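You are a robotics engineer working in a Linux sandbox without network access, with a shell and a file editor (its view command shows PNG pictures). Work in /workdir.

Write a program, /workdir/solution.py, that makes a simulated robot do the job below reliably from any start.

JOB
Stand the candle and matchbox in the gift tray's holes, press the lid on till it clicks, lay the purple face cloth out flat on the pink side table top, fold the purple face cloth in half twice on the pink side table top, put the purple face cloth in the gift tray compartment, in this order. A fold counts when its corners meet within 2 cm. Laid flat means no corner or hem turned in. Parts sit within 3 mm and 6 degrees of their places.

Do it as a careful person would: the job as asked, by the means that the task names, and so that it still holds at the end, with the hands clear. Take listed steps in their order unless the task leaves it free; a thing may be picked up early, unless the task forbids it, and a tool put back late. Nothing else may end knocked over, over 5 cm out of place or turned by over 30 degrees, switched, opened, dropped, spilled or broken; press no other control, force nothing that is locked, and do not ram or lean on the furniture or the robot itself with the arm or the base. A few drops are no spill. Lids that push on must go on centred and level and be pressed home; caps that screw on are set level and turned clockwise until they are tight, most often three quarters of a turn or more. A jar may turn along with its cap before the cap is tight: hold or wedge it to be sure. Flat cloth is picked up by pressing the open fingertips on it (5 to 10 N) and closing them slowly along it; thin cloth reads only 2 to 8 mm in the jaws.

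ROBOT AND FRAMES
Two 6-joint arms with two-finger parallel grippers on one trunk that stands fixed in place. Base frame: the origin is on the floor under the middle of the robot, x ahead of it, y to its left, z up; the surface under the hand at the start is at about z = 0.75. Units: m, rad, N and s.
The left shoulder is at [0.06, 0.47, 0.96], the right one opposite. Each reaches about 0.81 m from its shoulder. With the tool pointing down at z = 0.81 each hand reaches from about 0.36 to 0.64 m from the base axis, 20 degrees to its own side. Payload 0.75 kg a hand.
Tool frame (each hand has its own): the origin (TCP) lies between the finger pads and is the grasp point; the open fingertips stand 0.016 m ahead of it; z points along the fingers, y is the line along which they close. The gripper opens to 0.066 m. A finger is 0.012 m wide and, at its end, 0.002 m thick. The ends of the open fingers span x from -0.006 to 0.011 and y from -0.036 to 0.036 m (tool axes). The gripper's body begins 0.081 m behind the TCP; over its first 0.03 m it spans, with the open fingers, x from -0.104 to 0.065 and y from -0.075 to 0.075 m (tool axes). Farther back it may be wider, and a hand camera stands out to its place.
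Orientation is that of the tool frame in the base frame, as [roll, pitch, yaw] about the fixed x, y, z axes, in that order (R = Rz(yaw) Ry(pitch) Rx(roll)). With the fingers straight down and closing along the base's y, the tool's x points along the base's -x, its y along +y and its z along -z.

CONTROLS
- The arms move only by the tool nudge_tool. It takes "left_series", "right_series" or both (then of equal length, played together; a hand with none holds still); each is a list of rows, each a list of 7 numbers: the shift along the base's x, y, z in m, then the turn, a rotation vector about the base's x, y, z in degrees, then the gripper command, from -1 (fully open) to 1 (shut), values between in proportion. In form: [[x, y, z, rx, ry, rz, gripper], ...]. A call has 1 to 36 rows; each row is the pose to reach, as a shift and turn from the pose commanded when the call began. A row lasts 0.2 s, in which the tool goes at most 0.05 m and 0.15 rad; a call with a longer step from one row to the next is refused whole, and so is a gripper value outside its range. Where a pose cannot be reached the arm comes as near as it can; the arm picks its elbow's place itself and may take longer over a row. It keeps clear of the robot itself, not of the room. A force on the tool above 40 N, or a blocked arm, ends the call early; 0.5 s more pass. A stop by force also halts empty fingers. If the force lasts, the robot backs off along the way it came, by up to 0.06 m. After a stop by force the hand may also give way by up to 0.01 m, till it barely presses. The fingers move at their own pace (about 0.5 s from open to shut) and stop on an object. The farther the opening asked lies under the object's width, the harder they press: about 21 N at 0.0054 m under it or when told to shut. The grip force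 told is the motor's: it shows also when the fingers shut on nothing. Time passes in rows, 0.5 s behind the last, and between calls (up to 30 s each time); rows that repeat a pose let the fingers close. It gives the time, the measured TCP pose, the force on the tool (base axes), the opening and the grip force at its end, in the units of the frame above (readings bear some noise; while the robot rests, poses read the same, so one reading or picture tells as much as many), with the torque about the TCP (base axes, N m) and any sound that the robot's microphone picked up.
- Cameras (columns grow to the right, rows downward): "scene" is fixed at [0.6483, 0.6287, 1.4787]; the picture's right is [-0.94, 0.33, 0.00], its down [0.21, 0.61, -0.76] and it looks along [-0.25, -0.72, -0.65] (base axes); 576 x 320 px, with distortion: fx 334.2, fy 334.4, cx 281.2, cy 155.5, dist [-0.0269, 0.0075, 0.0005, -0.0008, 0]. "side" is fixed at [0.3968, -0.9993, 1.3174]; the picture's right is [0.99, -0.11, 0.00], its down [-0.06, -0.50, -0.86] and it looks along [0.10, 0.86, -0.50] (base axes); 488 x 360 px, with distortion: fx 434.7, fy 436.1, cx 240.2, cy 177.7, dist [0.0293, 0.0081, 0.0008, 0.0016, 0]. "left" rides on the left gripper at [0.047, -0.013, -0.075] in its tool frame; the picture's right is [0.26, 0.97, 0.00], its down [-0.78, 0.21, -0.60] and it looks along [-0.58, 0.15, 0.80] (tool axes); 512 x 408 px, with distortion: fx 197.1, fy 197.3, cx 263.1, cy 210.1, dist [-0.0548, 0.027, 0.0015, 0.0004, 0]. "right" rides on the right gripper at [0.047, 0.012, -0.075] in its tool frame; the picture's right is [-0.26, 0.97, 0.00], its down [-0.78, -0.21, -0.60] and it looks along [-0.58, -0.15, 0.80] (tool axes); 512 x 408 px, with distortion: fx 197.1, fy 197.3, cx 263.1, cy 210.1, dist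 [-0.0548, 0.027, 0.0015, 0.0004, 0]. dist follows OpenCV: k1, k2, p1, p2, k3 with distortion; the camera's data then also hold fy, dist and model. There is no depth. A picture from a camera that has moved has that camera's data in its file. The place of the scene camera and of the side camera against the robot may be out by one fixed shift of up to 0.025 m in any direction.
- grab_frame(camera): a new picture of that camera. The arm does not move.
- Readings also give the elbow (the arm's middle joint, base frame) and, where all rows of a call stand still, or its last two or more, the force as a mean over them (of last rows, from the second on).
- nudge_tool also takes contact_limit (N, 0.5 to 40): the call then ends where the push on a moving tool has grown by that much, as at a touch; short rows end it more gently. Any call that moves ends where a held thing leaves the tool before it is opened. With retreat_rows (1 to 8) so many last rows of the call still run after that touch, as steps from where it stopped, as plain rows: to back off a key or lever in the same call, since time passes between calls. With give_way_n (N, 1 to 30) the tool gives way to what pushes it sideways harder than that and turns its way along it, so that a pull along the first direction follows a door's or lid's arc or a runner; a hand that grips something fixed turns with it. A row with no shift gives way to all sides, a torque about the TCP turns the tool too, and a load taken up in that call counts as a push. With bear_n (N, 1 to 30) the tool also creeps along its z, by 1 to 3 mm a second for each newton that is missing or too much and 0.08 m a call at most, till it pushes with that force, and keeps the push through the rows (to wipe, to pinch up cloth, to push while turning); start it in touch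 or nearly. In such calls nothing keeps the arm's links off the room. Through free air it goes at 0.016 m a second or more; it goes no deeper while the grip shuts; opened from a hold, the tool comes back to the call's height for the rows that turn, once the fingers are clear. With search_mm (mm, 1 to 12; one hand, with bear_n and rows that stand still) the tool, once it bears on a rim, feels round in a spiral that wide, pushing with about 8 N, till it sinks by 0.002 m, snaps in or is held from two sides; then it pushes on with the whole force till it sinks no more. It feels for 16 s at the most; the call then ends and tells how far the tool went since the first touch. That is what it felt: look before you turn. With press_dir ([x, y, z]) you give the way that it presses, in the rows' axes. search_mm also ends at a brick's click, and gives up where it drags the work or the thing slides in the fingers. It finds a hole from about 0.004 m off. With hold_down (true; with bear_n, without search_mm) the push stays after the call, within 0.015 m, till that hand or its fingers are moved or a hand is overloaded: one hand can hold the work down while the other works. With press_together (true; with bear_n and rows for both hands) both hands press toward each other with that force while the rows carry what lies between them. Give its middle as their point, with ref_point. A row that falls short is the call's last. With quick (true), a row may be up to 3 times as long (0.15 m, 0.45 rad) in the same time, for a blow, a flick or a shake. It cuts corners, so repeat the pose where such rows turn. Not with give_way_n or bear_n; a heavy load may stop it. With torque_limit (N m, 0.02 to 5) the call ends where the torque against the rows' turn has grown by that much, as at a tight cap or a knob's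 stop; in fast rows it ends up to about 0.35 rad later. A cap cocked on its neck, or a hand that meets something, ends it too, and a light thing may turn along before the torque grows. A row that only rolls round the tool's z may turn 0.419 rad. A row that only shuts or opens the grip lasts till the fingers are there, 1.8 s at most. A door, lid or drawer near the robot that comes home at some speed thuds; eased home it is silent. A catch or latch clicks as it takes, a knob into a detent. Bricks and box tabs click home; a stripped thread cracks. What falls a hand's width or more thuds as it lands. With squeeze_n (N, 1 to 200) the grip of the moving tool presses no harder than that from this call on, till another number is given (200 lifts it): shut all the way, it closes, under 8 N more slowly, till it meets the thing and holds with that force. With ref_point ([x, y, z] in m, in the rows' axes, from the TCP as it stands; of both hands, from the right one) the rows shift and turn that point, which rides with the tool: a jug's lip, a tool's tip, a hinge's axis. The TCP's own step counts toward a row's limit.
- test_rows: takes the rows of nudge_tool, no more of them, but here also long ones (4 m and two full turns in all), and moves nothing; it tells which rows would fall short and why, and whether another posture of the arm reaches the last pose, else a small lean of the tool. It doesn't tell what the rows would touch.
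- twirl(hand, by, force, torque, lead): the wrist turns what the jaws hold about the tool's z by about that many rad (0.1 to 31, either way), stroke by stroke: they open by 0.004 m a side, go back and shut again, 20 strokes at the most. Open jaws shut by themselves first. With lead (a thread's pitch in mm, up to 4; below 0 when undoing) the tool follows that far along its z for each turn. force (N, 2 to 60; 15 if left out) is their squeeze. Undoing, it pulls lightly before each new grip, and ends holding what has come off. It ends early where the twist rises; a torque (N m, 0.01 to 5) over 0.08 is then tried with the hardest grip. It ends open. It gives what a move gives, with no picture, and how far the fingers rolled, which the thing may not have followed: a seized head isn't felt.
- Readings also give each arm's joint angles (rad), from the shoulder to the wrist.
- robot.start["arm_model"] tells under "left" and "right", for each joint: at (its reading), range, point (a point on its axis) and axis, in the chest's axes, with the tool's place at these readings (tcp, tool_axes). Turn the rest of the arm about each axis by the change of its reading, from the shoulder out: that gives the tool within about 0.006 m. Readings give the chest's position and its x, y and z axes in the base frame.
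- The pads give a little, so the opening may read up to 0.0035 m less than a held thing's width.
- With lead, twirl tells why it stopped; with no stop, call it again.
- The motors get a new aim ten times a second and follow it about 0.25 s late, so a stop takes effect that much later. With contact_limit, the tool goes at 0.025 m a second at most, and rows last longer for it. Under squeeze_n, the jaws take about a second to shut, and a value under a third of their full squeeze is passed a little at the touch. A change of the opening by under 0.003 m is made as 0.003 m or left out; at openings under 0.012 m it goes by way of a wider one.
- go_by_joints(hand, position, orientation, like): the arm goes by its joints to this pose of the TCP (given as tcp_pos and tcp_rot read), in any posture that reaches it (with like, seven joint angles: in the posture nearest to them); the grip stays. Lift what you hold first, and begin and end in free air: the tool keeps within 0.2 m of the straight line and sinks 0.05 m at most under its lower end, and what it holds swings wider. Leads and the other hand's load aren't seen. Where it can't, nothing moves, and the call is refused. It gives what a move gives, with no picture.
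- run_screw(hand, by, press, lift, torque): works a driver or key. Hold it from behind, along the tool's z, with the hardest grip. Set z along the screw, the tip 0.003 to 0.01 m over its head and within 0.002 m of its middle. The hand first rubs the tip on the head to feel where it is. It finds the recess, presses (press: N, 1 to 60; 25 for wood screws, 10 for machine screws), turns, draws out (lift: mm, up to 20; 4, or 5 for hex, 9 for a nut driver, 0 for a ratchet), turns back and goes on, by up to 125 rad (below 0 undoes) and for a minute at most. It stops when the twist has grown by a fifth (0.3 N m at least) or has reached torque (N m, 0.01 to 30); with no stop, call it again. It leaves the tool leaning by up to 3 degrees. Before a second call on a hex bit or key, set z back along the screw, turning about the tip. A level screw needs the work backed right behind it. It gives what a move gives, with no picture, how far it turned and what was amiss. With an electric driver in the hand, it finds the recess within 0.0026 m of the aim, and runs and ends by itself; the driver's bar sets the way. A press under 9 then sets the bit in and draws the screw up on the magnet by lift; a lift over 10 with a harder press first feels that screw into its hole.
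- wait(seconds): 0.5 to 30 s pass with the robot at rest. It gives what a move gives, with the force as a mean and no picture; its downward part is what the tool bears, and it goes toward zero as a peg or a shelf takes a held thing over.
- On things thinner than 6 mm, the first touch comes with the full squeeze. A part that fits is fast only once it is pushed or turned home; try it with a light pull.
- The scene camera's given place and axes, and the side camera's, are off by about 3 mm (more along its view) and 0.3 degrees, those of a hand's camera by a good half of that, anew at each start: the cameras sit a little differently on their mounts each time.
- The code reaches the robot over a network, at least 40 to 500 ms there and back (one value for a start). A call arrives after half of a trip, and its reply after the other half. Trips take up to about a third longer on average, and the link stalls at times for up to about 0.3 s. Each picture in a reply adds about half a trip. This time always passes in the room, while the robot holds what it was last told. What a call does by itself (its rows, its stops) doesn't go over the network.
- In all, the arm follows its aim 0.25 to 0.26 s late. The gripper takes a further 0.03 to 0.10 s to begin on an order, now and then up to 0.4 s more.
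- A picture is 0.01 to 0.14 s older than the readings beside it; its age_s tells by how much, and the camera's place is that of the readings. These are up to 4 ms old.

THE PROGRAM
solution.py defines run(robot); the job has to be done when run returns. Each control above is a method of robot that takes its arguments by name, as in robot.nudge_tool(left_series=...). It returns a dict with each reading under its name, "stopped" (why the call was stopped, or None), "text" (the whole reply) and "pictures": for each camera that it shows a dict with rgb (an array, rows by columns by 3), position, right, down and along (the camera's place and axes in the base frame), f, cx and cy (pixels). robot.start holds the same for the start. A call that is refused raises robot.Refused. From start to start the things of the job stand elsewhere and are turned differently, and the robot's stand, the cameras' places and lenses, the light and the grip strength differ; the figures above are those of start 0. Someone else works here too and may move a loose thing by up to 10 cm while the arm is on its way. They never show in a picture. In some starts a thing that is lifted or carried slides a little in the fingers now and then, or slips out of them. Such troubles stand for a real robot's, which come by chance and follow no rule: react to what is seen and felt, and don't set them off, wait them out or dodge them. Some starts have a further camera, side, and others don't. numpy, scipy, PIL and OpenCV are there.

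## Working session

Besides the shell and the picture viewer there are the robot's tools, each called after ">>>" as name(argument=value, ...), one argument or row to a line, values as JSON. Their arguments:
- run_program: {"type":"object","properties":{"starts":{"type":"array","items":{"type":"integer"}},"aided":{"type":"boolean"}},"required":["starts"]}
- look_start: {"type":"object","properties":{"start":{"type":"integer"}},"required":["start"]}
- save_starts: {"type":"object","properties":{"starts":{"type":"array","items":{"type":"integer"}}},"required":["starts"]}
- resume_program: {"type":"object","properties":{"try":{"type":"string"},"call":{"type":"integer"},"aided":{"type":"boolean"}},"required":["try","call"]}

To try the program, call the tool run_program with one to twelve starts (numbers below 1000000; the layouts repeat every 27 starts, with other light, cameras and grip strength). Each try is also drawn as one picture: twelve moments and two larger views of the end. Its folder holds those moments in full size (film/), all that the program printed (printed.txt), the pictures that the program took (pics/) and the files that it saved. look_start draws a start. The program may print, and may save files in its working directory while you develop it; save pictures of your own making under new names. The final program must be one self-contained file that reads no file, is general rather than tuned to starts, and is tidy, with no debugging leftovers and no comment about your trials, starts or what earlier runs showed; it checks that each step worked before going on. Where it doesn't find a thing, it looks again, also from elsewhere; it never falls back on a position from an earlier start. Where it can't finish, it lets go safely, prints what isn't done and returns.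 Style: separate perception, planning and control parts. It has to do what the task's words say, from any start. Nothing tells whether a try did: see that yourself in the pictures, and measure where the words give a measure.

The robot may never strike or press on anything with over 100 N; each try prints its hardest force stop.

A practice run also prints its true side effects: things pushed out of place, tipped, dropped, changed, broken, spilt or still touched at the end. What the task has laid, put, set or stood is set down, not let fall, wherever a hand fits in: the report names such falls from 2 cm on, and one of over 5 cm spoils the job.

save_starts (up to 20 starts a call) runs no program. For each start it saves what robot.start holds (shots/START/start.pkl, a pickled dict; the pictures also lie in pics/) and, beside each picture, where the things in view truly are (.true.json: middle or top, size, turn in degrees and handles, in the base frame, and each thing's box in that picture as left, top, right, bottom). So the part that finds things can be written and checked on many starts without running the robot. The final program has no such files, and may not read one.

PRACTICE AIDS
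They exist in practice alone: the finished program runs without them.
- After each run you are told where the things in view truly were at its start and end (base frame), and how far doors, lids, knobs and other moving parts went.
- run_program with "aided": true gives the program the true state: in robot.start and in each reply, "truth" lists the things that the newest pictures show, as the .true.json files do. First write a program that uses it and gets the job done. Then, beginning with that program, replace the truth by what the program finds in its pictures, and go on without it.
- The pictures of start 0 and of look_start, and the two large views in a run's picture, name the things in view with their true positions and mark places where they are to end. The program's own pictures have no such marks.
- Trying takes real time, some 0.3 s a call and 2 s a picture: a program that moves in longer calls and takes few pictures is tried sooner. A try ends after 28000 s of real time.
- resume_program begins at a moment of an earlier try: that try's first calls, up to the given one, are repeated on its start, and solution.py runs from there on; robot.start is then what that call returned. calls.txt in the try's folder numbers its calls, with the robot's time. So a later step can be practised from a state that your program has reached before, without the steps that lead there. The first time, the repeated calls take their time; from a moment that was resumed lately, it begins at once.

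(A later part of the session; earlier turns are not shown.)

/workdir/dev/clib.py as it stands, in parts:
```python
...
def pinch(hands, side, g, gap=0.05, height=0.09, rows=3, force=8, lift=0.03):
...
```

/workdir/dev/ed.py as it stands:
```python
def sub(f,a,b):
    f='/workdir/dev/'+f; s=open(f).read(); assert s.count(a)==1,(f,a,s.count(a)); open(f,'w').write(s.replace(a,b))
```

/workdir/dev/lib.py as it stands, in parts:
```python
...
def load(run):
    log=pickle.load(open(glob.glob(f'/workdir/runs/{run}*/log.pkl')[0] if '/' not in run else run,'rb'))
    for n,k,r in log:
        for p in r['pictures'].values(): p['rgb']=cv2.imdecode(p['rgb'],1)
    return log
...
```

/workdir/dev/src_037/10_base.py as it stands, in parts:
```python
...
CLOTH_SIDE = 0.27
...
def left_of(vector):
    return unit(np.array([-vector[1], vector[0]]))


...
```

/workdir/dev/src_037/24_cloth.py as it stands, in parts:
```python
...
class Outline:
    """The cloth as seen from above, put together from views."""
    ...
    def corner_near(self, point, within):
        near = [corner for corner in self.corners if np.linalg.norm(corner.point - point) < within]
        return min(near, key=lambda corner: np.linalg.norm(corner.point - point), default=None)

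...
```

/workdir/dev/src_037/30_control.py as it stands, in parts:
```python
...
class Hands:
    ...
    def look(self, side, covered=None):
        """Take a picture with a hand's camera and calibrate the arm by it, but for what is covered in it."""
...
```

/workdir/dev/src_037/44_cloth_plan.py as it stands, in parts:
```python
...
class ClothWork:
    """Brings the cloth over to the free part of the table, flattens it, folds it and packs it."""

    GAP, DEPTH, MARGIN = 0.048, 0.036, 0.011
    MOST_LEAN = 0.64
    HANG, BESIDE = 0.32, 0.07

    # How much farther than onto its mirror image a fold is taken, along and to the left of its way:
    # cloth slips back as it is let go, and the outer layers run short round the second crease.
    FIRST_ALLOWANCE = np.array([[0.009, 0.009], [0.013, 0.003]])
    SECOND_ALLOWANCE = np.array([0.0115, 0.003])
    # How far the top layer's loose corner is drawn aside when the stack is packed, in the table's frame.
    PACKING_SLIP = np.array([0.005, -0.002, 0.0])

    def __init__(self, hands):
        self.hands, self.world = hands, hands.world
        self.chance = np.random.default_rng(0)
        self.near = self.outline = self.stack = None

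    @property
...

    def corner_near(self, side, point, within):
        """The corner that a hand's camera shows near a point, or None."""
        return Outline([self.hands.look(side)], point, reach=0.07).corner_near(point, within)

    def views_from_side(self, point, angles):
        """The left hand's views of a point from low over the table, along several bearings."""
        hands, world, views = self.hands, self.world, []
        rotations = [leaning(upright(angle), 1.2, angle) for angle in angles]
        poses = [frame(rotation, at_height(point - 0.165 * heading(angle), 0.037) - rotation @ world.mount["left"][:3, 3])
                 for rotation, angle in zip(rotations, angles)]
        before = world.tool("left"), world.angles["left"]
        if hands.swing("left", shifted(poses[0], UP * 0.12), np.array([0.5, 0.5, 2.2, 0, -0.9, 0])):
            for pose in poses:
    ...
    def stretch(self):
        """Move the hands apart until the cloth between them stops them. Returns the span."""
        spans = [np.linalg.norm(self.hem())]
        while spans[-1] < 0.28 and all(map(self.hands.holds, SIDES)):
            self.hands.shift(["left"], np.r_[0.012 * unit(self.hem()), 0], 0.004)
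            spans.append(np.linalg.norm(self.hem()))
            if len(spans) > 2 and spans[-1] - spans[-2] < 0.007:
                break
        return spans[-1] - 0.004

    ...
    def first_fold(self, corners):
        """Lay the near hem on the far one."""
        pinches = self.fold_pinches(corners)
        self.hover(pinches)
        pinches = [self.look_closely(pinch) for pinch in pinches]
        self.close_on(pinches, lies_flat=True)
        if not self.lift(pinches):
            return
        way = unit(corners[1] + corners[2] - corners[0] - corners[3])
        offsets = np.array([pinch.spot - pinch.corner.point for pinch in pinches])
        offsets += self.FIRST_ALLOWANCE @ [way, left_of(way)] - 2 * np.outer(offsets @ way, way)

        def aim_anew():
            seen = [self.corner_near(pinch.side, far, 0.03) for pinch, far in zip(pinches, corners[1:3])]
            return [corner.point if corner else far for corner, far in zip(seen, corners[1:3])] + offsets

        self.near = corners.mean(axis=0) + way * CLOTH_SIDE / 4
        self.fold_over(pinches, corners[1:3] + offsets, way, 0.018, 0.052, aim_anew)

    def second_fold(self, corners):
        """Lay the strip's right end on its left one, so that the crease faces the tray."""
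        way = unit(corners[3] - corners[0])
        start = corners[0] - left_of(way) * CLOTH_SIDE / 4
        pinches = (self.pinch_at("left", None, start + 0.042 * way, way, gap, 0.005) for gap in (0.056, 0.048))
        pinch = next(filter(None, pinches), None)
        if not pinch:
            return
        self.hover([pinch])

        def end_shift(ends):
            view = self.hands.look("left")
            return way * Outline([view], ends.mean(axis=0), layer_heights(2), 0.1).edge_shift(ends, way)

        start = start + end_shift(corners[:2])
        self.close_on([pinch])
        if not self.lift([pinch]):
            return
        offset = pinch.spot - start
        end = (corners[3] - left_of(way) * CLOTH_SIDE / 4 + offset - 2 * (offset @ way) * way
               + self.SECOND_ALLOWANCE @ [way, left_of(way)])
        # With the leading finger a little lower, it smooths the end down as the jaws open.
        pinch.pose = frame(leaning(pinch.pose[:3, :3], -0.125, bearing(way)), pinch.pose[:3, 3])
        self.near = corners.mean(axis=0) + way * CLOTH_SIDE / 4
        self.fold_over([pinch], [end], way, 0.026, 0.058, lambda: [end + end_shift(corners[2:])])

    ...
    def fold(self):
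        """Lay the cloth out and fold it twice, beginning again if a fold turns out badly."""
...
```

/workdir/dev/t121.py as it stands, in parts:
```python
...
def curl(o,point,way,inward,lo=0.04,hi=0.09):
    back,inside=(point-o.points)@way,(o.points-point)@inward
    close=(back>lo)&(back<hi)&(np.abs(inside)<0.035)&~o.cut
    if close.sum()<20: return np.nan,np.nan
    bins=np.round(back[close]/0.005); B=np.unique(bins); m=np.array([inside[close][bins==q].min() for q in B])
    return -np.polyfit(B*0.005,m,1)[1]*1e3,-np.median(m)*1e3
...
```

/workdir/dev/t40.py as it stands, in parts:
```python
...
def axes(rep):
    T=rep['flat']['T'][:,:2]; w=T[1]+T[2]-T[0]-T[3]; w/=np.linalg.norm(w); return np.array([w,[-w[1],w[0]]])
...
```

```bash
cd /workdir; cat dev/t121.py; cat dev/ed.py; cat dev/build.py
```

```text
exec(open('/workdir/dev/t117.py').read().split("if __name__")[0])
def curl(o,point,way,inward,lo=0.04,hi=0.09):
    back,inside=(point-o.points)@way,(o.points-point)@inward
    close=(back>lo)&(back<hi)&(np.abs(inside)<0.035)&~o.cut
    if close.sum()<20: return np.nan,np.nan
    bins=np.round(back[close]/0.005); B=np.unique(bins); m=np.array([inside[close][bins==q].min() for q in B])
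    return -np.polyfit(B*0.005,m,1)[1]*1e3,-np.median(m)*1e3
ims=[]
for side in ('right','left'):
  a,b,k=(0,1,0) if side=='right' else (3,2,1); X={}; Y=[]; Z=[]
  for c in folds:
    if c['kind']!='first_fold' or 'release' not in c or c['folded_corners'][0]['ret'] is None: continue
    F=c['first_fold'][0]['args'][0]; TF=c['first_fold'][0]['T0']; idx=[np.argmin(np.linalg.norm(TF[:,:2]-p,axis=1)) for p in F]; TF=TF[idx]
    way=unit(F[1]+F[2]-F[0]-F[3]); B=np.array([way,left_of(way)]); e=lambda v:B@np.asarray(v)[:2]*1e3
    TS=c['folded_corners'][0]['T1'][idx]; near,far=c['corner_near'][k],c['corner_near'][2+k]; TA=far['T1'][idx]; P=c['close_on'][0]['args'][0][k]
    v=unpack([c['look'][2+k]['view']])[0]; o=Outline([v],F[b]-0.03*way,reach=0.1); cn=o.corner_near(F[b],0.035)
    used=far['ret']['point'] if far['ret'] else F[b]
    if cn is None: print('none',c['id'],far['ret'] is None); continue
    seen=cn.point; inward=left_of(way)*(1-2*k); cu=curl(o,seen,way,inward)
    if np.isnan(cu[0]): print('nan',c['id']); continue
    al=np.array([4*(c['id'][:3]=='037' and side=='right'),0]); Y.append(e(TS[a]-TS[b])-al+e(seen-used)); Z.append(TA[b][2]*1e3-750)
    along,ahead=(o.points-seen)@inward,(o.points-seen)@way; cl=(along>0.02)&(along<0.06)&(np.abs(ahead)<0.02)&~o.cut
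    f=dict(base=e(seen-F[b]),near=e(P['corner']['point']-F[a]),offset=e(P['spot']-P['corner']['point']),closing=e(tip(c['close_on'][0]['tools1'][side])[:2]-P['spot']),far=(carry(invert(far['table']),at_height(F[b]))[:2]*100))
    for key,q in f.items(): X.setdefault(key+'x',[]).append(q[0]); X.setdefault(key+'y',[]).append(q[1])
    for key,q in dict(jaw=np.degrees(wrap(bearing(P['inward'])-bearing(way))),yaw=np.degrees(bearing(way)),doubt=cn.doubt,curl=cu[0],curl2=cu[1],hem=np.median(ahead[cl])*1e3 if cl.sum()>3 else 0).items(): X.setdefault(key,[]).append(q)
  X={k:np.array(v) for k,v in X.items()}; Y=np.array(Y); Z=np.array(Z)
  for ax in (0,1): regress(X,np.clip(Y[:,ax],-14,20+6*ax),side+str(ax))
  ims.append(np.hstack([scatter(X['curl'],Z,'curl z'),scatter(X['curl'],Y[:,0],'curl x'),scatter(X['curl'],Y[:,1],'curl y'),scatter(X['curl2'],Y[:,0],'curl2 x'),scatter(X['curl2'],Y[:,1],'curl2 y')]))
cv2.imwrite('/tmp/b.png',np.vstack(ims))
def sub(f,a,b):
    f='/workdir/dev/'+f; s=open(f).read(); assert s.count(a)==1,(f,a,s.count(a)); open(f,'w').write(s.replace(a,b))
"""build.py [experiment files...] [--final]: writes solution.py"""
import sys,glob
args=[a for a in sys.argv[1:] if not a.startswith('--')]
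parts=[open(f).read().rstrip('\n')+'\n' for f in sorted(glob.glob('/workdir/dev/src/*.py'))]
text='\n\n'.join(parts)
if '--final' not in sys.argv:
    text+=''.join('\n\n'+open(a).read() for a in args)+open('/workdir/dev/harness.py').read()
compile(text,'solution.py','exec')
open('/workdir/solution.py','w').write(text); print(len(text.split('\n')),'lines')
```

```bash
cd /workdir; cat dev/src/24_cloth.py; cat dev/t122.py; cat dev/t123.py; cat dev/t124.py; cat dev/t117.py
```

```text
def cloth_points(view, world):
    """Points all over the cloth, as far as a view shows it, at the height of a heap."""
    for blob in blobs(shrunk(view.purple & view.table & ~view.hidden, 1), 250):
        points = view.ground(np.argwhere(blob)[:, ::-1], 0.01)
        cells = np.unique(np.round(points[~world.is_cluttered(points), :2] / 0.008), axis=0)
        if len(cells) > 60:
            return at_height(0.008 * cells, 0.025)
    return np.zeros((0, 3))


@dataclass
class Corner:
    """A corner of the cloth's outline, with the straight runs that leave it."""

    point: np.ndarray
    runs: np.ndarray
    doubt: float

    @property
    def inward(self):
        return unit(unit(self.runs).sum(axis=0))


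def layer_heights(layers):
    """The heights between which the edges of a stack of cloth lie."""
    return np.unique([CLOTH_THICKNESS, 0.006 * layers - 0.002])


class Outline:
    """The cloth as seen from above, put together from views."""

    CELL = 0.001

    def __init__(self, views, near, heights=(CLOTH_THICKNESS,), reach=0.33):
        self.origin = np.asarray(near)[:2] - reach
        span = np.arange(0, 2 * reach, self.CELL)
        grid = self.origin + np.stack(np.meshgrid(span, span), axis=-1)
        cover, self.light = np.full((2,) + grid.shape[:2], 2.0)
        for view, height in product(views, heights):
            uv = view.project(at_height(grid, height))
            seen = sample(view.hidden | shrunk(view.dark & ~view.purple & view.table, 2), uv, outside=1) == 0
            cover = np.where(seen, np.minimum(cover, sample(view.purple, uv)), cover)
            self.light = np.where(seen, sample(view.colour[2], uv), self.light)
        found = blobs(grown(shrunk((cover > 0.5) & (cover < 2), 1), 1), 400)
        self.area, self.corners, self.whole = 0.0, [], False
        self.points, self.cut = np.zeros((0, 2)), np.zeros(0, bool)
        if not found:
            return
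        contour = max(cv2.findContours(np.uint8(found[0]), cv2.RETR_EXTERNAL, cv2.CHAIN_APPROX_NONE)[0], key=len)
        self.area = cv2.contourArea(contour) * self.CELL ** 2
        ring = np.r_[contour[:, 0], contour[:1, 0]].astype(float)
        way = np.r_[0, np.cumsum(np.linalg.norm(np.diff(ring, axis=0), axis=1))]
        ring = np.transpose([np.interp(np.arange(0, way[-1]), way, values) for values in ring.T])
        self.cut = sample(grown(cover == 2, 4), ring, outside=1) > 0
        self.whole = self.cut.mean() < 0.02
        self.points = self.origin + self.CELL * gaussian_filter1d(ring, 1.0, axis=0, mode="wrap")
        self.middle = self.origin + self.CELL * np.argwhere(found[0]).mean(axis=0)[::-1]
        self.corners = sorted(self._find_corners(), key=lambda corner: corner.doubt)

    def corner_near(self, point, within):
        near = [corner for corner in self.corners if np.linalg.norm(corner.point - point) < within]
        return min(near, key=lambda corner: np.linalg.norm(corner.point - point), default=None)

    def edge_points(self, spacing=30):
        """Evenly spaced points of the outline, as blunt corners."""
        for index in range(0, len(self.points), spacing):
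            along = self.points[(index + 15) % len(self.points)] - self.points[index - 15]
            inward = -left_of(along)
            if not self.cut[index] and np.linalg.norm(along) > 0.025:
                yield Corner(self.points[index], 0.01 * (inward + np.outer([1, -1], unit(along))), None)

    def edge_shift(self, ends, way):
        """How far along a way the outline's edge now lies from the line between two points."""
        along = (self.points - ends[0]) @ (ends[1] - ends[0]) / np.sum((ends[1] - ends[0]) ** 2)
        across = (self.points - ends[0] - np.outer(along, ends[1] - ends[0])) @ way
        close = (np.abs(along - 0.5) < 0.42) & (np.abs(across) < 0.03) & ~self.cut
        return np.median(across[close]) if close.sum() > 20 else 0.0

    def box(self):
        """Corners of the rectangle that the outline's straight parts lie on, counter-clockwise."""
        corners = cv2.boxPoints(cv2.minAreaRect(np.float32(self.points))).astype(float)
        corners = corners[np.argsort(np.arctan2(*(corners - corners.mean(axis=0)).T[::-1]))]
        for _ in range(2):
            lines = []
            for a, b in zip(corners, np.roll(corners, -1, axis=0)):
                along, across = (self.points - a) @ (b - a) / np.sum((b - a) ** 2), (self.points - a) @ left_of(b - a)
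                close = (np.abs(along - 0.5) < 0.42) & (across < 0.03)
                slope, offset = np.polyfit(along[close], across[close], 1) if close.sum() > 20 else (0, 0)
                lines.append((a + offset * left_of(b - a), b - a + slope * left_of(b - a)))
            corners = np.array([crossing(*lines[k - 1], *lines[k]) for k in range(4)])
        return corners

    def misfit(self, corners):
        """The greatest distance between the outline and a polygon, either way."""
        polygon = np.concatenate([np.linspace(a, b, 100) for a, b in zip(corners, np.roll(corners, -1, axis=0))])
        distances = np.linalg.norm(polygon[:, None] - self.points[::2], axis=2)
        return max(distances.min(axis=0).max(), distances.min(axis=1).max())

    def bluntness(self, corner, first, second):
        """How far apart the outline's outermost points lie near a corner, in directions between two given ones."""
        near = self.points[np.linalg.norm(self.points - corner, axis=1) < 0.04]
        directions = heading(np.radians(np.linspace(22, 68, 9))).T @ unit(np.array([first, second]))
        return pdist(near[np.argmax(near @ directions.T, axis=0)]).max()

    def _find_corners(self):
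        ahead, behind = (unit(np.roll(self.points, step, axis=0) - self.points) for step in (-16, 16))
        convex = ahead[:, 0] * behind[:, 1] < ahead[:, 1] * behind[:, 0]
        sharpness = np.where(convex, np.sum(ahead * behind, axis=1), -1)
        peaks = (sharpness > -0.65) & (sharpness == maximum_filter1d(sharpness, 25, mode="wrap"))
        for index in np.flatnonzero(peaks):
            points, cut = np.roll(self.points, -index, axis=0), np.roll(self.cut, -index)
            if not cut[np.arange(-15, 15)].any():
                yield self._corner(points, cut)

    def _corner(self, points, cut):
        """The corner at the first point of an outline, and how much it differs from a cloth's own."""
        lines, bends = [], []
        for side in (points, points[::-1]):
            middle = side[6:34].mean(axis=0)
            _, spread, axes = np.linalg.svd(side[6:34] - middle)
            lines.append((middle, axes[0] * np.sign(axes[0] @ (middle - points[0]))))
            bends.append(spread[1] / np.sqrt(28))
        (first, along), (second, other) = lines
        point = crossing(first, along, second, other)
        blunt = np.linalg.norm(points - point, axis=1).min()
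        point = point if blunt < 0.006 else points[0]
        runs = []
        for side, (middle, direction) in zip((points, points[::-1]), lines):
            offsets = side[6:300] - point
            astray = np.abs(offsets @ left_of(direction)) > 0.003 + 0.12 * (offsets @ direction)
            runs.append(direction * max(0.01, offsets[np.argmax(np.r_[astray[1:], True])] @ direction))
        inside = point + np.mgrid[0.006:0.04:0.002, 0.006:0.04:0.002].reshape(2, -1).T @ [along, other]
        shading = np.std(sample(self.light, (inside - self.origin) / self.CELL))
        skew = abs(np.arcsin(along @ other))
        doubt = skew / 0.2 + blunt / 0.003 + sum(bends) / 0.001 + shading / 0.08
        return Corner(point, np.array(runs), doubt)


def layer_ends(views, point):
    """Where the layers of a folded cloth end near a point, from its left profile in low views along several bearings."""
    reach, heights = np.arange(0.03, -0.045, -0.0005), np.arange(-0.012, 0.052, 0.0005)
    outwards, profiles = [left_of(point - view.pose[:2, 3]) for view in views], []
    for view, outward in zip(views, outwards):
        uv = view.project(at_height(point + reach[:, None] * outward) + heights[:, None, None] * UP)
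        redness, blueness = (sample(channel, uv) for channel in view.colour[:2])
        found = blobs(grown(shrunk((blueness > 0.12) & (blueness > redness - 0.04), 1), 1), 100)
        if not found:
            return np.zeros((0, 3))
        profiles.append(np.where(found[0].any(axis=1), reach[found[0].argmax(axis=1)], -0.06))
    profile, rows = gaussian_filter1d(np.mean(profiles, axis=0), 1.0), []
    for sign in (1, -1):
        slanted = profile + sign * heights
        peaks = (slanted == maximum_filter1d(slanted, 9)) & (profile > profile.max() - 0.032)
        rows += list(np.flatnonzero(peaks[4:-4]) + 4 - 3 * sign)
    offsets = np.linalg.lstsq(outwards, maximum_filter1d(profiles, 5, axis=1)[:, rows], rcond=None)[0].T
    return np.c_[point + offsets, TABLE_Z + heights[rows]]
exec(open('/workdir/dev/t117.py').read().split("if __name__")[0])
X={};Y=[];L=[];W=[]
for c0,c in zip(folds,folds[1:]):
    if c['kind']!='second_fold' or 'release' not in c or c['folded_corners'][0]['ret'] is None: continue
    F=c0['first_fold'][0]['args'][0]; TF=c0['first_fold'][0]['T0']; idx=[np.argmin(np.linalg.norm(TF[:,:2]-p,axis=1)) for p in F]
    S=c['second_fold'][0]['args'][0]; T0=c['second_fold'][0]['T0'][idx]; TK=c['folded_corners'][0]['T1'][idx]; TA=c['look'][1]['T1'][idx]
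    way=unit(S[3]-S[0]); B=np.array([way,left_of(way)]); e=lambda v:B@np.asarray(v)[:2]*1e3
    P=c['close_on'][0]['args'][0][0]; V=unpack([l['view'] for l in c['look'][:2]])
    O=[Outline([v],ends.mean(0),layer_heights(2),0.1) for v,ends in zip(V,(S[:2],S[2:]))]; sh=[o.edge_shift(ends,way) for o,ends in zip(O,(S[:2],S[2:]))]
    start=S[0]-left_of(way)*CLOTH_SIDE/4+way*sh[0]; goal=c['settle'][0]['args'][0]['left']; st=c['settle'][0]['tools1']['left']; pr=c['press'][-1]['tools1']['left']; op=c['slide_jaws'][-1]['tools1']['left']
    al=np.array([0.0015,0.003])*0 
    Y.append(np.r_[e((TK[0]+TK[1]-TK[2]-TK[3])/2),e(TK[0]-TK[2]),e(TK[1]-TK[2])])
    f=dict(offset=e(P['spot']-start),closing=e(tip(c['close_on'][0]['tools1']['left'])[:2]-P['spot']),press=e(tip(pr)-tip(st)),opening=e(tip(op)-tip(pr)),resid=e(tip(st)-tip(goal)),
           tR=e(T0[0]-T0[1]),tL=e(T0[3]-T0[2]),tbase=e(TA[2]-T0[2]),tafter=e(TK[2]-TA[2]))
    for key,q in f.items(): X.setdefault(key+'w',[]).append(q[0]); X.setdefault(key+'l',[]).append(q[1])
    for key,q in dict(sh0=sh[0]*1e3,sh1=sh[1]*1e3,run=c['id'][2]=='7',lenN=np.linalg.norm(S[3]-S[0])*1e3,lenF=np.linalg.norm(S[2]-S[1])*1e3,wR=np.linalg.norm(S[1]-S[0])*1e3,wL=np.linalg.norm(S[2]-S[3])*1e3,skewR=(S[1]-S[0])@way*1e3,skewL=(S[2]-S[3])@way*1e3,
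         yaw=np.degrees(bearing(way))-90,gap=P['gap']*1e3,pz=tip(pr)[2]*1e3-750,oz=tip(op)[2]*1e3-750,lean0=np.degrees(lean_of(P['pose'])),lean1=np.degrees(lean_of(st)),tz3=T0[3,2]*1e3-750,tz0=T0[0,2]*1e3-750).items(): X.setdefault(key,[]).append(float(q))
    im=bgr(V[1]); draw(im,V[1].project(TA),(255,255,255),dots=True); draw(im,V[1].project(at_height(S[2:]+way*sh[1],0.004)),(0,255,0),closed=False)
    cv2.putText(im,'%s err %.0f,%.0f sh %.0f'%(c['id'][-3:],*Y[-1][:2],sh[1]*1e3),(5,400),0,0.7,(255,255,255),2); L.append((Y[-1][0],cv2.resize(im,(384,306),interpolation=cv2.INTER_AREA)))
X={k:np.array(v) for k,v in X.items()}; Y=np.array(Y)
for j in range(2):
    y=np.clip(Y[:,j],-9,99)
    for r in (0,1): y[X['run']==r]-=y[X['run']==r].mean()
    regress(X,y,'all%d'%j); regress({k:v for k,v in X.items() if k[0]!='t' and k[:4] not in('open','pres')and k[1:]!='z'},y,'known%d'%j)
L.sort(key=lambda l:l[0]); S=[l[1] for l in L[:5]+L[25:30]+L[-5:]]
cv2.imwrite('/tmp/b.png',np.vstack([np.hstack(S[i:i+5]) for i in range(0,15,5)]))
for r in (0,1): print('run',r,np.median(Y[X['run']==r],0).round(1),Y[X['run']==r].mean(0).round(1))
exec(open('/workdir/dev/t121.py').read().split("ims=[]")[0])
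from scipy.optimize import minimize
D=[]
for c0,c in zip(folds,folds[1:]):
    if c['kind']!='second_fold' or 'release' not in c or c['folded_corners'][0]['ret'] is None: continue
    F=c0['first_fold'][0]['args'][0]; TF=c0['first_fold'][0]['T0']; idx=[np.argmin(np.linalg.norm(TF[:,:2]-p,axis=1)) for p in F]
    S=c['second_fold'][0]['args'][0]; T0=c['second_fold'][0]['T0'][idx]; TK=c['folded_corners'][0]['T1'][idx]
    way=unit(F[1]+F[2]-F[0]-F[3]); B=np.array([way,left_of(way)]); e=lambda v:B@np.asarray(v)[:2]*1e3; d=dict(id=c['id'],run=int(c['id'][2]=='7'))
    d['first']=np.r_[e(T0[0]-T0[1]),e(T0[3]-T0[2])]; d['stack']=np.r_[e(TK[0]-TK[2]),e(TK[1]-TK[2]),e(TK[3]-TK[2])]; d['skew']=(S[1]-S[0])@unit(S[3]-S[0])*1e3; d['curl']=[]; d['off']=[]; d['re']=[]
    for k,b in enumerate((1,2)):
        far=c0['corner_near'][2+k]; P=c0['close_on'][0]['args'][0][k]; v=unpack([c0['look'][2+k]['view']])[0]; o=Outline([v],F[b]-0.03*way,reach=0.1); cn=o.corner_near(F[b],0.04)
        used=far['ret']['point'] if far['ret'] else F[b]; seen=cn.point if cn else used
        d['curl'].append(np.nan_to_num(curl(o,seen,way,left_of(way)*(1-2*k))[0])); d['off'].append(e(P['spot']-P['corner']['point'])); d['re'].append(e(seen-used))
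    D.append(d)
pickle.dump(D,open('/workdir/dev/d123.pkl','wb'))
import pickle,glob,numpy as np
from scipy.optimize import minimize
np.set_printoptions(precision=2,suppress=True,linewidth=200)
D=[d for d in pickle.load(open('/workdir/dev/d123.pkl','rb'))]; G=lambda k:np.array([d[k] for d in D],float)
first,stack,run=G('first'),G('stack'),G('run'); ok=np.abs(stack).max(1)<31
A=np.c_[first,np.ones(len(D))][ok]; M=np.linalg.lstsq(A,stack[ok],rcond=None)[0]; print(M); print((stack[ok]-A@M).std(0))
print('skew',np.linalg.lstsq(A,G('skew')[ok],rcond=None)[0])
res=stack-np.c_[first,np.ones(len(D))]@M; sk=G('skew')-np.c_[first,np.ones(len(D))]@np.linalg.lstsq(A,G('skew')[ok],rcond=None)[0]; print('res~skew',sk.std(),(res[ok].T@sk[ok])/(sk[ok]@sk[ok]))
M=M[:4]; rng=np.random.default_rng(0); pk=np.array([-1.9,0.6,3.1,-1.7,-1.5,1.0]); N=rng.normal(size=(300,1,6))*[1.3,2.2,2.4,3.2,1.5,2]
def spread(s):
    P=np.concatenate([s.reshape(s.shape[:-1]+(3,2)),np.zeros(s.shape[:-1]+(1,2))],-2); return np.linalg.norm(P[...,None,:]-P[...,None,:,:],axis=-1).max((-1,-2))
def score(s):
    w=np.maximum(spread(s+N*0.7)-2,spread(s+pk+N*0.7)); return (1/(1+np.exp((w-15)/1.5))).mean()
curl,off,re=G('curl'),G('off'),G('re')
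base=np.where(run[:,None]>0,[9,9,13,3],[5,10,11,3]); base2=np.where(run[:,None]>0,[-3,11.5],[-2,12.5])

Mp=np.array([[0.4,0,-0.6,0.1,0,0],[-0.15,-0.4,-0.05,0.3,0,0],[0.45,0.1,0.4,0,0.85,0],[-0.2,0.6,-0.2,0.5,0,0.8]])
def sim(p,M,kx=0,ky=0,ko=0,ks=0):
    d1=p[:4]-base+(re.reshape(-1,4) if kx else 0)+np.c_[-kx*curl[:,0],-ky*curl[:,0]-ko*(off[:,0,1]-11),-kx*curl[:,1],ky*curl[:,1]-ko*(off[:,1,1]+11)]
    d2=p[4:]-base2+np.outer(G('skew')*ks,[0,1])
    return stack+(d1*0.9)@M+np.c_[d2,d2,0*d2]*0.9,first+0.9*d1
def total(s,f):
    w=np.maximum(spread(s+N*0.7)-2,spread(s+pk+N*0.7)); g=np.linalg.norm((f+N[...,:4]*0.6).reshape(len(N),-1,2,2),axis=-1).max(-1)
    a=1/(1+np.exp((w-15)/1.5)); b=1/(1+np.exp((g-19)/1.0)); return (a*b).mean()-3*(a*(1-b)).mean(),a.mean(),(a*(1-b)).mean()/a.mean()
p0=np.array([9,9,13,3,-3,11.5]); print('now',np.array(total(*sim(p0,M))),'036',np.array(total(*sim(np.array([5,10,11,3,-2,12.5]),M))))
for k in ((0,0,0,0),(0.8,0.5,0,0),(0.8,0.5,1,0),(0.8,0.5,1,0.5),(0.8,0.8,1,0.5)):
  for m in (M,Mp):
    r=minimize(lambda p:-total(*sim(p,m,*k))[0]+2e-4*np.sum((p-p0)**2),p0,method='Powell',options=dict(xtol=0.1,ftol=1e-3)); s,f=sim(r.x,m,*k)
    print(k,np.array(total(s,f)),r.x.round(1),s[ok].mean(0).round(1),f.mean(0).round(1),f.std(0).round(1))
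exec(open('/workdir/dev/slib.py').read()); exec(open('/workdir/dev/plot.py').read())
from itertools import combinations
folds=[]
for f in sorted(glob.glob('/tmp/ev_*.pkl')):
    cur=None
    for e in pickle.load(open(f,'rb')):
        if e['name'] in('first_fold','second_fold'): cur=dict(id=f[8:-4],kind=e['name']); folds.append(cur)
        cur.setdefault(e['name'],[]).append(e)
tip=lambda P:carry(P,FINGERTIP)
def regress(X,y,title):
    print(title,len(y),'mean %.1f sd %.1f'%(y.mean(),y.std()),' '.join('%s %.1f±%.1f r%.2f|'%(k,v.mean(),v.std(),np.corrcoef(v,y)[0,1]) for k,v in X.items() if v.std()>0))
    for n in (1,2,3,4):
        res=[]
        for c in combinations([k for k in X if X[k].std()>0],n):
            A=np.c_[np.ones(len(y)),np.array([X[k] for k in c]).T]; H=A@np.linalg.pinv(A); r=(y-H@y)/(1-np.diag(H)+1e-6); res.append((r.std(),c,np.linalg.pinv(A)@y))
        s,c,co=min(res,key=lambda r:r[0]); print('   %.2f'%s,c,co[1:])
if __name__=='__main__':
  ims=[]
  for side,ax in product(('right','left'),(0,1)):
    a,b,k=(0,1,0) if side=='right' else (3,2,1); X={}
    for c in folds:
        if c['kind']!='first_fold' or 'release' not in c or c['folded_corners'][0]['ret'] is None: continue
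        F=c['first_fold'][0]['args'][0]; TF=c['first_fold'][0]['T0']; idx=[np.argmin(np.linalg.norm(TF[:,:2]-p,axis=1)) for p in F]; TF=TF[idx]
        way=unit(F[1]+F[2]-F[0]-F[3]); w=[way,left_of(way)][ax]; e=lambda v:float(np.asarray(v)[:2]@w*1e3)
        TS=c['folded_corners'][0]['T1'][idx]; near,far=c['corner_near'][k],c['corner_near'][2+k]; TA=far['T1'][idx]; P=c['close_on'][0]['args'][0][k]
        al=(4 if c['id'][:3]=='037' and side=='right' and ax==0 else 0); goal=c['settle'][0]['args'][0][side]; st=c['settle'][0]['tools1'][side]
        seen=far['ret']['point'] if far['ret'] else F[b]; pr=c['press'][-1]['tools1'][side]; op=c['slide_jaws'][-1]['tools1'][side]
        f=dict(err=e(TS[a]-TS[b])-al,missed=float(far['ret'] is None),seen_err=e(seen-TA[b][:2]),near_err=e(P['corner']['point']-TF[a][:2]),near_missed=float(near['ret'] is None),
               offset=e(P['spot']-P['corner']['point']),resid=e(tip(st)-tip(goal)),residz=(tip(st)-tip(goal))[2]*1e3,press=e(tip(pr)-tip(st)),pressz=(tip(pr)[2]-.75)*1e3,
               opening=e(tip(op)-tip(pr)),openz=(tip(op)[2]-.75)*1e3,jaw=np.degrees(wrap(bearing(P['inward'])-bearing(way))),across=F[b][1]*100,far=F[b][0]*100,base=e(seen-F[b]),
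               lean=np.degrees(lean_of(st)),closing=e(tip(c['close_on'][0]['tools1'][side])[:2]-P['spot']))
        for key,v in f.items(): X.setdefault(key,[]).append(v)
    X={k:np.array(v) for k,v in X.items()}; y=np.clip(X.pop('err'),-14,20+6*ax); regress(X,y,side+str(ax))
    ims.append(np.hstack([scatter(X[k],y,side+str(ax)+k,300) for k in ('seen_err','near_err','offset','resid','across')]))
  cv2.imwrite('/tmp/b.png',np.vstack(ims))
```

```bash
cd /workdir; timeout 300 python3 dev/t124.py 2>&1 | tail -22
```

```text
[[ 0.34 -0.17 -0.65  0.33 -0.02  0.09]
 [-0.28 -0.1  -0.08  0.25 -0.1   0.05]
 [ 0.47  0.34  0.37 -0.11  0.84 -0.02]
 [-0.51  1.15 -0.48  0.7  -0.1   0.79]
 [ 5.19  8.42  1.4  -6.53  3.07 -0.42]]
[4.41 4.75 4.14 6.56 2.2  1.77]
skew [-0.04 -0.23  0.05 -0.13  7.11]
res~skew 3.7745329586184413 [ 0.1  -0.37  0.25 -0.48 -0.05  0.1 ]
now [0.01 0.36 0.24] 036 [-0.08  0.33  0.31]
(0, 0, 0, 0) [0.35 0.45 0.06] [11.8  1.9  7.  -2.5 -7.6 15.7] [ 1.   2.9 -9.3 -1.1 -2.2 -2.5] [ 8.3  6.6 -5.9 -4.2] [7.5 5.9 4.9 3.6]
(0, 0, 0, 0) [0.12 0.24 0.13] [  9.6   7.1   9.5   0.8 -10.4  14.5] [ -4.8   8.5 -12.1  -0.4  -1.5  -0.4] [ 6.3 11.3 -3.6 -1.3] [7.5 5.9 4.9 3.6]
(0.8, 0.5, 0, 0) [0.48 0.54 0.02] [14.4  5.7  9.5 -4.  -6.6 15.7] [ 1.3  2.8 -6.7 -1.8 -1.7 -3. ] [ 6.1  7.9 -5.2 -4.7] [6.4 5.2 4.6 3.5]
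(0.8, 0.5, 0, 0) [0.28 0.35 0.05] [11.5  8.8 11.9 -2.2 -6.8 14.2] [-1.8  7.4 -6.6 -2.  -1.  -1.8] [ 3.5 10.7 -3.  -3.1] [6.4 5.2 4.6 3.5]
(0.8, 0.5, 1, 0) [0.5  0.54 0.02] [14.4  7.9  9.2 -3.9 -6.5 15.5] [ 1.4  2.4 -6.6 -2.2 -1.9 -3.1] [ 6.2  7.8 -5.4 -4.8] [6.4 4.7 4.6 3.1]
(0.8, 0.5, 1, 0) [0.29 0.36 0.05] [11.3 10.7 11.7 -2.  -6.3 13.3] [-1.5  6.7 -6.  -3.1 -1.1 -1.9] [ 3.3 10.3 -3.2 -3.2] [6.4 4.7 4.6 3.1]
(0.8, 0.5, 1, 0.5) [0.51 0.55 0.02] [14.3  7.7  8.9 -3.8 -6.3 13.3] [ 1.5  2.1 -6.5 -2.5 -2.1 -3.1] [ 6.1  7.6 -5.7 -4.8] [6.4 4.7 4.6 3.1]
(0.8, 0.5, 1, 0.5) [0.29 0.37 0.05] [10.8 10.5 11.5 -2.2 -5.8 10.7] [-1.1  6.  -5.3 -3.9 -1.2 -2.1] [ 2.9 10.1 -3.3 -3.4] [6.4 4.7 4.6 3.1]
(0.8, 0.8, 1, 0.5) [0.51 0.55 0.02] [14.3  9.5  8.9 -4.5 -6.3 13.4] [ 1.5  2.1 -6.4 -2.5 -2.1 -3.1] [ 6.   7.5 -5.7 -4.8] [6.4 4.9 4.6 3.1]
(0.8, 0.8, 1, 0.5) [0.3  0.37 0.04] [10.8 12.2 11.4 -2.9 -5.7 10.5] [-1.1  5.9 -5.3 -4.1 -1.3 -2. ] [ 2.9  9.9 -3.5 -3.4] [6.4 4.9 4.6 3.1]
```

```bash
cd /workdir; python3 - <<'E'
import pickle,numpy as np
np.set_printoptions(precision=1,suppress=True,linewidth=200)
D=pickle.load(open('dev/d123.pkl','rb')); off=np.array([d['off'] for d in D]); cu=np.array([d['curl'] for d in D]); f=np.array([d['first'] for d in D])
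for k in (0,1):
    print('side',k); o=np.argsort(off[:,k,1]); print(off[o,k,1]); print(off[o,k,0]); print(f[o,2*k+1]); print(np.sort(cu[:,k]))
print(np.sort([d['skew'] for d in D]))
E
```

```text
side 0
[ 8.7  9.2  9.4  9.8  9.8  9.9 10.1 10.4 10.6 11.1 11.1 11.3 11.6 11.6 11.7 11.9 12.  12.1 12.2 12.2 12.3 12.4 12.4 12.4 12.4 12.5 12.8 12.9 13.  13.  13.1 13.2 13.2 13.2 13.3 13.3 13.3 13.5 13.6
 14.1 14.5 14.8 15.  15.1 15.5 15.6 15.7 15.8 15.8 16.1 16.1 16.3 16.4 16.7 17.  17.3 17.9 18.7 20. ]
[38.  39.1 37.1 41.  39.7 38.3 38.2 38.6 39.7 41.1 36.3 37.  38.1 42.6 41.7 41.  36.6 37.  38.9 38.9 37.2 41.4 39.5 41.4 37.6 38.  38.5 38.1 39.6 39.5 40.  38.2 35.6 37.4 39.  40.5 36.8 36.7 36.6
 35.3 38.1 38.8 38.7 43.1 38.  38.2 39.6 37.3 38.2 38.2 37.5 33.6 35.3 36.2 35.3 37.3 34.2 38.2 33.5]
[ 5.9 10.  15.2  8.4  9.  19.   2.2 11.1 10.2 14.9  7.1 19.2  2.9  9.  18.9 12.3 11.  15.   5.1 16.2  7.  18.  13.   9.1 23.6 21.8  8.9 14.1 14.1  7.9 20.  14.7 17.7 11.9 12.1  6.8  9.   6.   8.9
 12.9 17.5 10.9 23.  25.4 14.5 16.2 20.2 11.  10.1 17.   8.9 27.6 14.7 13.1 14.2  9.3 21.4 17.  27.2]
[-1.1 -0.8 -0.5  0.6  1.3  1.4  1.9  2.   2.2  2.2  2.3  2.4  2.5  2.7  2.9  3.2  3.6  3.7  3.9  4.1  4.3  4.7  4.7  4.9  4.9  5.2  5.5  5.6  5.6  5.8  6.2  6.2  6.2  6.8  6.9  7.3  7.5  7.5  7.7
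  7.9  8.   8.1  8.2  8.3  8.3  8.8  8.8  8.8 10.1 10.4 10.5 10.6 13.7 13.8 14.8 15.7 16.4 17.6 21.1]
side 1
[-20.8 -18.4 -17.4 -17.2 -12.6 -12.6 -12.4 -11.8 -11.8 -11.7 -11.6 -11.6 -11.4 -11.4 -11.3 -11.3 -11.3 -11.3 -11.2 -11.2 -11.1 -11.  -10.9 -10.9 -10.6 -10.5 -10.4 -10.1 -10.  -10.   -9.9  -9.9  -9.9
  -9.7  -9.7  -9.7  -9.7  -9.6  -9.5  -9.5  -9.5  -9.4  -9.4  -9.3  -9.2  -9.1  -9.1  -9.   -8.9  -8.8  -8.6  -8.6  -8.5  -8.5  -8.4  -8.3  -7.5  -7.3  -7.1]
[29.4 34.2 32.5 30.6 37.3 35.9 35.1 34.7 36.9 36.3 33.7 34.7 36.5 37.9 36.7 33.6 36.  34.6 35.7 35.2 37.7 36.8 34.7 35.5 35.7 36.6 37.9 34.3 37.3 36.3 35.3 35.9 34.7 36.4 35.5 38.9 37.5 36.1 35.3
 35.4 35.8 35.9 36.9 36.8 35.2 36.1 37.9 36.3 35.9 36.4 36.8 36.  38.3 36.  37.  36.3 38.3 36.9 35.1]
[-5.9 -4.6 -5.  -5.8  2.1  5.  -4.   2.9  2.  -2.9 -1.7  0.9 -1.   2.  -0.9  2.  -5.7  0.8 -1.1  2.7  2.   2.7  0.   0.   0.6  9.  -1.   3.  -1.1  0.6  5.9 -6.5  6.1  0.1  8.9 -1.4 -2.  -2.7 -2.
  3.9  1.   3.  -1.   3.9  5.  -2.  -2.  -4.1  3.9 -3.  -0.1  5.   4.   1.8  3.1  8.   4.   2.9 -1.1]
[-2.9 -1.1 -1.1 -1.  -1.  -0.8 -0.3 -0.1  0.   0.1  0.2  0.2  0.2  0.3  0.3  0.7  0.8  0.9  0.9  1.   1.4  1.4  1.5  1.5  1.7  1.8  1.8  1.8  1.8  1.9  1.9  2.1  2.2  2.4  2.5  2.5  2.6  2.6  2.8
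  2.9  3.   3.   3.2  3.4  3.4  3.7  3.7  3.7  3.9  4.1  4.4  5.1  5.1  5.6  5.9  6.1  6.2  6.6  7.9]
[-5.2 -3.8 -2.4 -2.4 -1.9 -1.8 -1.8 -1.5 -1.4 -1.  -0.2 -0.1 -0.   0.9  1.   1.1  1.1  1.3  1.5  1.6  2.3  2.5  2.7  2.7  2.9  3.3  3.4  3.5  3.5  3.7  4.   4.2  4.2  4.5  4.8  4.9  4.9  5.   5.2
  5.3  5.4  5.5  5.8  6.2  6.4  7.1  7.2  7.2  7.3  7.4  7.4  8.6  8.6  8.6  9.5  9.6 12.4 13.3 13.3]
```

```bash
cd /workdir; python3 - <<'E'
exec(open('/workdir/dev/ed.py').read())
sub('src/24_cloth.py','''    def box(self):
''','''    def curl(self, corner, way, inward):
        """How far inward a corner lies from the line of the edge that runs up to it along a way."""
        back, inside = (corner - self.points) @ way, (self.points - corner) @ inward
        close = (back > 0.04) & (back < 0.09) & (np.abs(inside) < 0.035) & ~self.cut
        bands = np.round(back[close] / 0.005)
        rim = [(0.005 * band, inside[close][bands == band].min()) for band in np.unique(bands)]
        return np.clip(-np.polyfit(*np.transpose(rim), 1)[1], -0.003, 0.02) if len(rim) > 4 else 0.0

    def box(self):
''')
f='src/44_cloth_plan.py'
sub(f,'''    FIRST_ALLOWANCE = np.array([[0.009, 0.009], [0.013, 0.003]])
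    SECOND_ALLOWANCE = np.array([0.0115, 0.003])
''','''    FIRST_ALLOWANCE = np.array([[0.0125, 0.0167], [0.0105, -0.0107]])
    SECOND_ALLOWANCE = np.array([0.012, 0.006])
''')
sub(f,'''    def corner_near(self, side, point, within):
        """The corner that a hand's camera shows near a point, or None."""
        return Outline([self.hands.look(side)], point, reach=0.07).corner_near(point, within)
''','''    def corner_near(self, side, point, within):
        """The corner that a hand's camera shows near a point, or None."""
        return Outline([self.hands.look(side)], point, reach=0.07).corner_near(point, within)

    def far_corner(self, side, expected, way):
        """Where a far corner lies during a fold. It curls up then, which makes it seem farther off and inward."""
        outline = Outline([self.hands.look(side)], expected - 0.03 * way, reach=0.1)
        corner, inward = outline.corner_near(expected, 0.04), left_of(way if side == "right" else -way)
        if not corner:
            return expected
        return corner.point - outline.curl(corner.point, way, inward) * (0.8 * way + 0.5 * inward)
''')
sub(f,"while spans[-1] < 0.28 and","while spans[-1] < 0.26 and")
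sub(f,'''        offsets = np.array([pinch.spot - pinch.corner.point for pinch in pinches])
        offsets += self.FIRST_ALLOWANCE @ [way, left_of(way)] - 2 * np.outer(offsets @ way, way)

        def aim_anew():
            seen = [self.corner_near(pinch.side, far, 0.03) for pinch, far in zip(pinches, corners[1:3])]
            return [corner.point if corner else far for corner, far in zip(seen, corners[1:3])] + offsets
''','''        axes = np.array([way, left_of(way)])
        # The pinches' depth is mirrored. Across the way, the hem between them pulls the corners into line.
        offsets = np.array([pinch.spot - pinch.corner.point for pinch in pinches]) @ axes.T
        offsets = (offsets * [-1, 0.3] + self.FIRST_ALLOWANCE) @ axes

        def aim_anew():
            return offsets + [self.far_corner(pinch.side, far, way) for pinch, far in zip(pinches, corners[1:3])]
''')
sub(f,'''        offset = pinch.spot - start
        end = (corners[3] - left_of(way) * CLOTH_SIDE / 4 + offset - 2 * (offset @ way) * way
''','''        offset, skew = pinch.spot - start, (corners[1] - corners[0]) @ way
        end = (corners[3] - left_of(way) * CLOTH_SIDE / 4 + offset + (skew / 2 - 2 * offset @ way) * way
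''')
E
grep -n "corner_near" dev/wlib.py dev/harness.py; cat dev/src/10_base.py | sed -n 1,241p
```

```text
"""Pack a gift tray with two arms: candle, matchbox, lid, then a flattened and folded face cloth.

The file has four parts: geometry, perception, control and planning. The motors' readings are a
few degrees out, so every hand picture is also used to calibrate its arm against the edges of the
table and the tray. Planning and control work in these corrected poses (4 x 4 matrices, base frame).
"""
from copy import copy
from dataclasses import dataclass
from functools import cache
from itertools import product

import cv2
import numpy as np
from scipy.ndimage import gaussian_filter1d, map_coordinates, maximum_filter1d
from scipy.spatial.distance import pdist
from scipy.spatial.transform import Rotation

# Sizes of the things, in metres. The tray's frame has its y towards the compartment.
TABLE_Z = 0.75
TABLE_HALF = np.array([0.2605, 0.61])
TRAY_HALF = np.array([0.102, 0.141])
TRAY_HEIGHT = 0.0243
TRAY_FLOOR = 0.005
ROUND_HOLE, HOLE_RADIUS = np.array([0.0421, -0.0986]), 0.029
SLOT, SLOT_HALF = np.array([-0.0561, -0.0987]), np.array([0.0085, 0.0275])
COMPARTMENT, COMPARTMENT_HALF = np.array([0.0, 0.039]), 0.095
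CLOTH_SIDE = 0.27
CLOTH_THICKNESS = 0.004

# What the hands keep clear of: the front and the height of the robot's platform, and the parts
# of the table, in its frame, from an x and a y on, that hold other things up to a height.
PLATFORM = (0.205, 0.135)
CLUTTER = [(0.135, 0.075, 0.11), (0.09, 0.29, 0.13), (-0.3, 0.52, 0.06), (0.25, -1.0, 1.0)]

# The gripper, in its tool frame. A finger's outline is given for zero opening: both corners of
# its tip and a point on each of the two edges that lead back from them. The body's is one half.
FULL_OPENING = 0.066
FINGERTIP = np.array([0.003, 0.0, 0.016])
FINGER_END = np.array([[-0.004, 0.0, 0.015], [0.009, 0.0, 0.017]])
FINGER_OUTLINE = np.array([[8.25, 0.62, 17.96], [-0.64, -0.5, 14.93],
                           [18.75, 18.47, -29.87], [-17.28, 4.18, -30.08]]) / 1000
HAND_BODY = np.array([[0.065, 0.02], [0.02, 0.075], [-0.02, 0.075], [-0.055, 0.03], [-0.104, 0.02]])
SIDES = ("left", "right")
UP = np.array([0.0, 0.0, 1.0])


class Unfinished(Exception):
    """A step cannot be completed."""


# ======================================================================================
# Geometry
# ======================================================================================

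def unit(vector):
    return vector / (np.linalg.norm(vector, axis=-1, keepdims=True) + 1e-12)


def heading(angle):
    return np.array([np.cos(angle), np.sin(angle)])


def bearing(vector):
    return np.arctan2(vector[1], vector[0])


def left_of(vector):
    return unit(np.array([-vector[1], vector[0]]))


def crossing(point, direction, other_point, other_direction):
    share = np.linalg.lstsq(np.c_[direction, -other_direction], other_point - point, rcond=None)[0][0]
    return point + share * direction


def wrap(angle, period=2 * np.pi):
    return (angle + period / 2) % period - period / 2


def at_height(xy, height=0.0):
    """Points of the plan, raised to a height over the table."""
    xy = np.asarray(xy, float)[..., :2]
    return np.concatenate([xy, np.full(xy.shape[:-1] + (1,), TABLE_Z + height)], axis=-1)


def turn(rotvec):
    return cv2.Rodrigues(np.asarray(rotvec, float))[0]


def rotvec_of(matrix):
    return Rotation.from_matrix(matrix[:3, :3]).as_rotvec()


def frame(rotation=np.eye(3), origin=(0, 0, 0)):
    pose = np.eye(4)
    pose[:3, :3], pose[:3, 3] = rotation, origin
    return pose


def invert(pose):
    return frame(pose[:3, :3].T, -pose[:3, :3].T @ pose[:3, 3])


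def carry(pose, points):
    return np.asarray(points) @ pose[:3, :3].T + pose[:3, 3]


def shifted(pose, shift):
    return frame(pose[:3, :3], pose[:3, 3] + shift)


def twisted(pose, twist):
    """The pose shifted by twist[:3] and turned about its own origin by twist[3:]."""
    return frame(turn(twist[3:]) @ pose[:3, :3], pose[:3, 3] + twist[:3])


def twist_between(start, end):
    return np.r_[end[:3, 3] - start[:3, 3], rotvec_of(end[:3, :3] @ start[:3, :3].T)]


def on_table(x, y, yaw):
    return frame(turn(UP * yaw), (x, y, TABLE_Z))


def rectangle(half):
    return np.array([[-1, -1], [1, -1], [1, 1], [-1, 1]]) * np.asarray(half, float)


def upright(yaw):
    """A hand's rotation with the fingers straight down. Its camera looks along the yaw, its jaws close across it."""
    return turn(UP * yaw) @ np.diag([-1.0, 1.0, -1.0])


def leaning(rotation, lean, towards):
    """A hand's rotation with the fingers swung towards a bearing."""
    return turn(np.r_[heading(towards - np.pi / 2), 0] * lean) @ rotation


def tip_pose(tip, rotation):
    return frame(rotation, np.asarray(tip) - rotation @ FINGERTIP)


def hand_pose(tip, yaw, lean=0.0, towards=None):
    return tip_pose(tip, leaning(upright(yaw), lean, yaw if towards is None else towards))


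def tilt_of(pose):
    return np.arccos(np.clip(pose[2, 2], -1, 1))


def stands(pose):
    return tilt_of(pose) < 0.22


def upside_down(pose):
    return pose @ np.diag([1.0, -1.0, -1.0, 1.0])


def backed(pose, distance):
    """A hand's pose drawn back along its fingers."""
    return shifted(pose, -distance * pose[:3, 2])


def yaw_of(pose):
    return bearing([pose[1, 1], -pose[0, 1]])


def lean_of(pose):
    """How far a hand's fingers are swung towards where its camera looks."""
    return np.arctan2(-pose[2, 0], -pose[2, 2])


def closing_along(line, lean):
    """A hand's rotation with its jaws closing along a line, and its fingers swung about that from the steepest way."""
    down = unit(line * line[2] - UP)
    return turn(-line * lean) @ np.c_[np.cross(line, down), line, down]


def hand_points(pose, gap):
    """Points that outline a hand's fingers and body."""
    finger = np.concatenate(np.linspace(FINGER_OUTLINE[:2], FINGER_OUTLINE[2:], 5)) + [0, gap / 2, 0]
    half = np.concatenate([finger] + [np.c_[HAND_BODY, np.full(len(HAND_BODY), z)] for z in (-0.081, -0.12)])
    return carry(pose, np.r_[half, half * [1, -1, 1]])


def distance_between(poses, gap=0.0):
    """The room that is left between the two hands."""
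    left, right = (hand_points(poses[side], gap) for side in SIDES)
    return np.linalg.norm(left[:, None] - right, axis=2).min()


def room_over(points, tops):
    """The least distance between points and things that reach from the table up to their tops."""
    offsets = points[:, None] - tops
    return np.linalg.norm(np.maximum(offsets, [-np.inf, -np.inf, 0]), axis=2).min()


class Linkage:
    """Kinematics of one arm."""

    def __init__(self, model, chest):
        self.real = np.any(model["axis"], axis=1)
        self.zero = np.array(model["at"])[self.real]
        self.limits = np.array(model["range"])[self.real]
        self.axes = unit(np.array(model["axis"])[self.real]) @ chest[:3, :3].T
        self.points = carry(chest, np.array(model["point"])[self.real])
        axes = Rotation.from_matrix(np.transpose(model["tool_axes"])).as_matrix()
        self.tool = chest @ frame(axes, model["tcp"])
        self.shoulder = self.points[1]

    def forward(self, angles):
        """Tool pose, its Jacobian and the joints' places."""
        pose, axes, points = np.eye(4), [], []
        for axis, point, angle in zip(self.axes, self.points, angles - self.zero):
            axes.append(pose[:3, :3] @ axis)
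            points.append(carry(pose, point))
            rotation = turn(axis * angle)
            pose = pose @ frame(rotation, point - rotation @ point)
        pose, axes, points = pose @ self.tool, np.array(axes), np.array(points)
        return pose, np.r_[np.cross(axes, pose[:3, 3] - points).T, axes.T], points

    def inverse(self, pose, angles):
        """Joint angles for a pose, found from nearby ones."""
        for _ in range(25):
            now, jacobian, _ = self.forward(angles)
            error = twist_between(now, pose)
            if np.linalg.norm(error) < 2e-4:
                break
            step = np.linalg.solve(jacobian.T @ jacobian + 2e-4 * np.eye(6), jacobian.T @ error)
            angles = np.clip(angles + step / max(1, np.abs(step).max() / 0.5), *self.limits.T)
        return angles

    def stretch(self, pose):
        """Distance from the shoulder to the wrist that a tool pose needs."""
        wrist = carry(pose @ invert(self.tool), self.points[4])
        return np.linalg.norm(wrist - self.shoulder)

    def azimuth(self, point):
        return bearing(np.asarray(point)[:2] - self.shoulder[:2])
```

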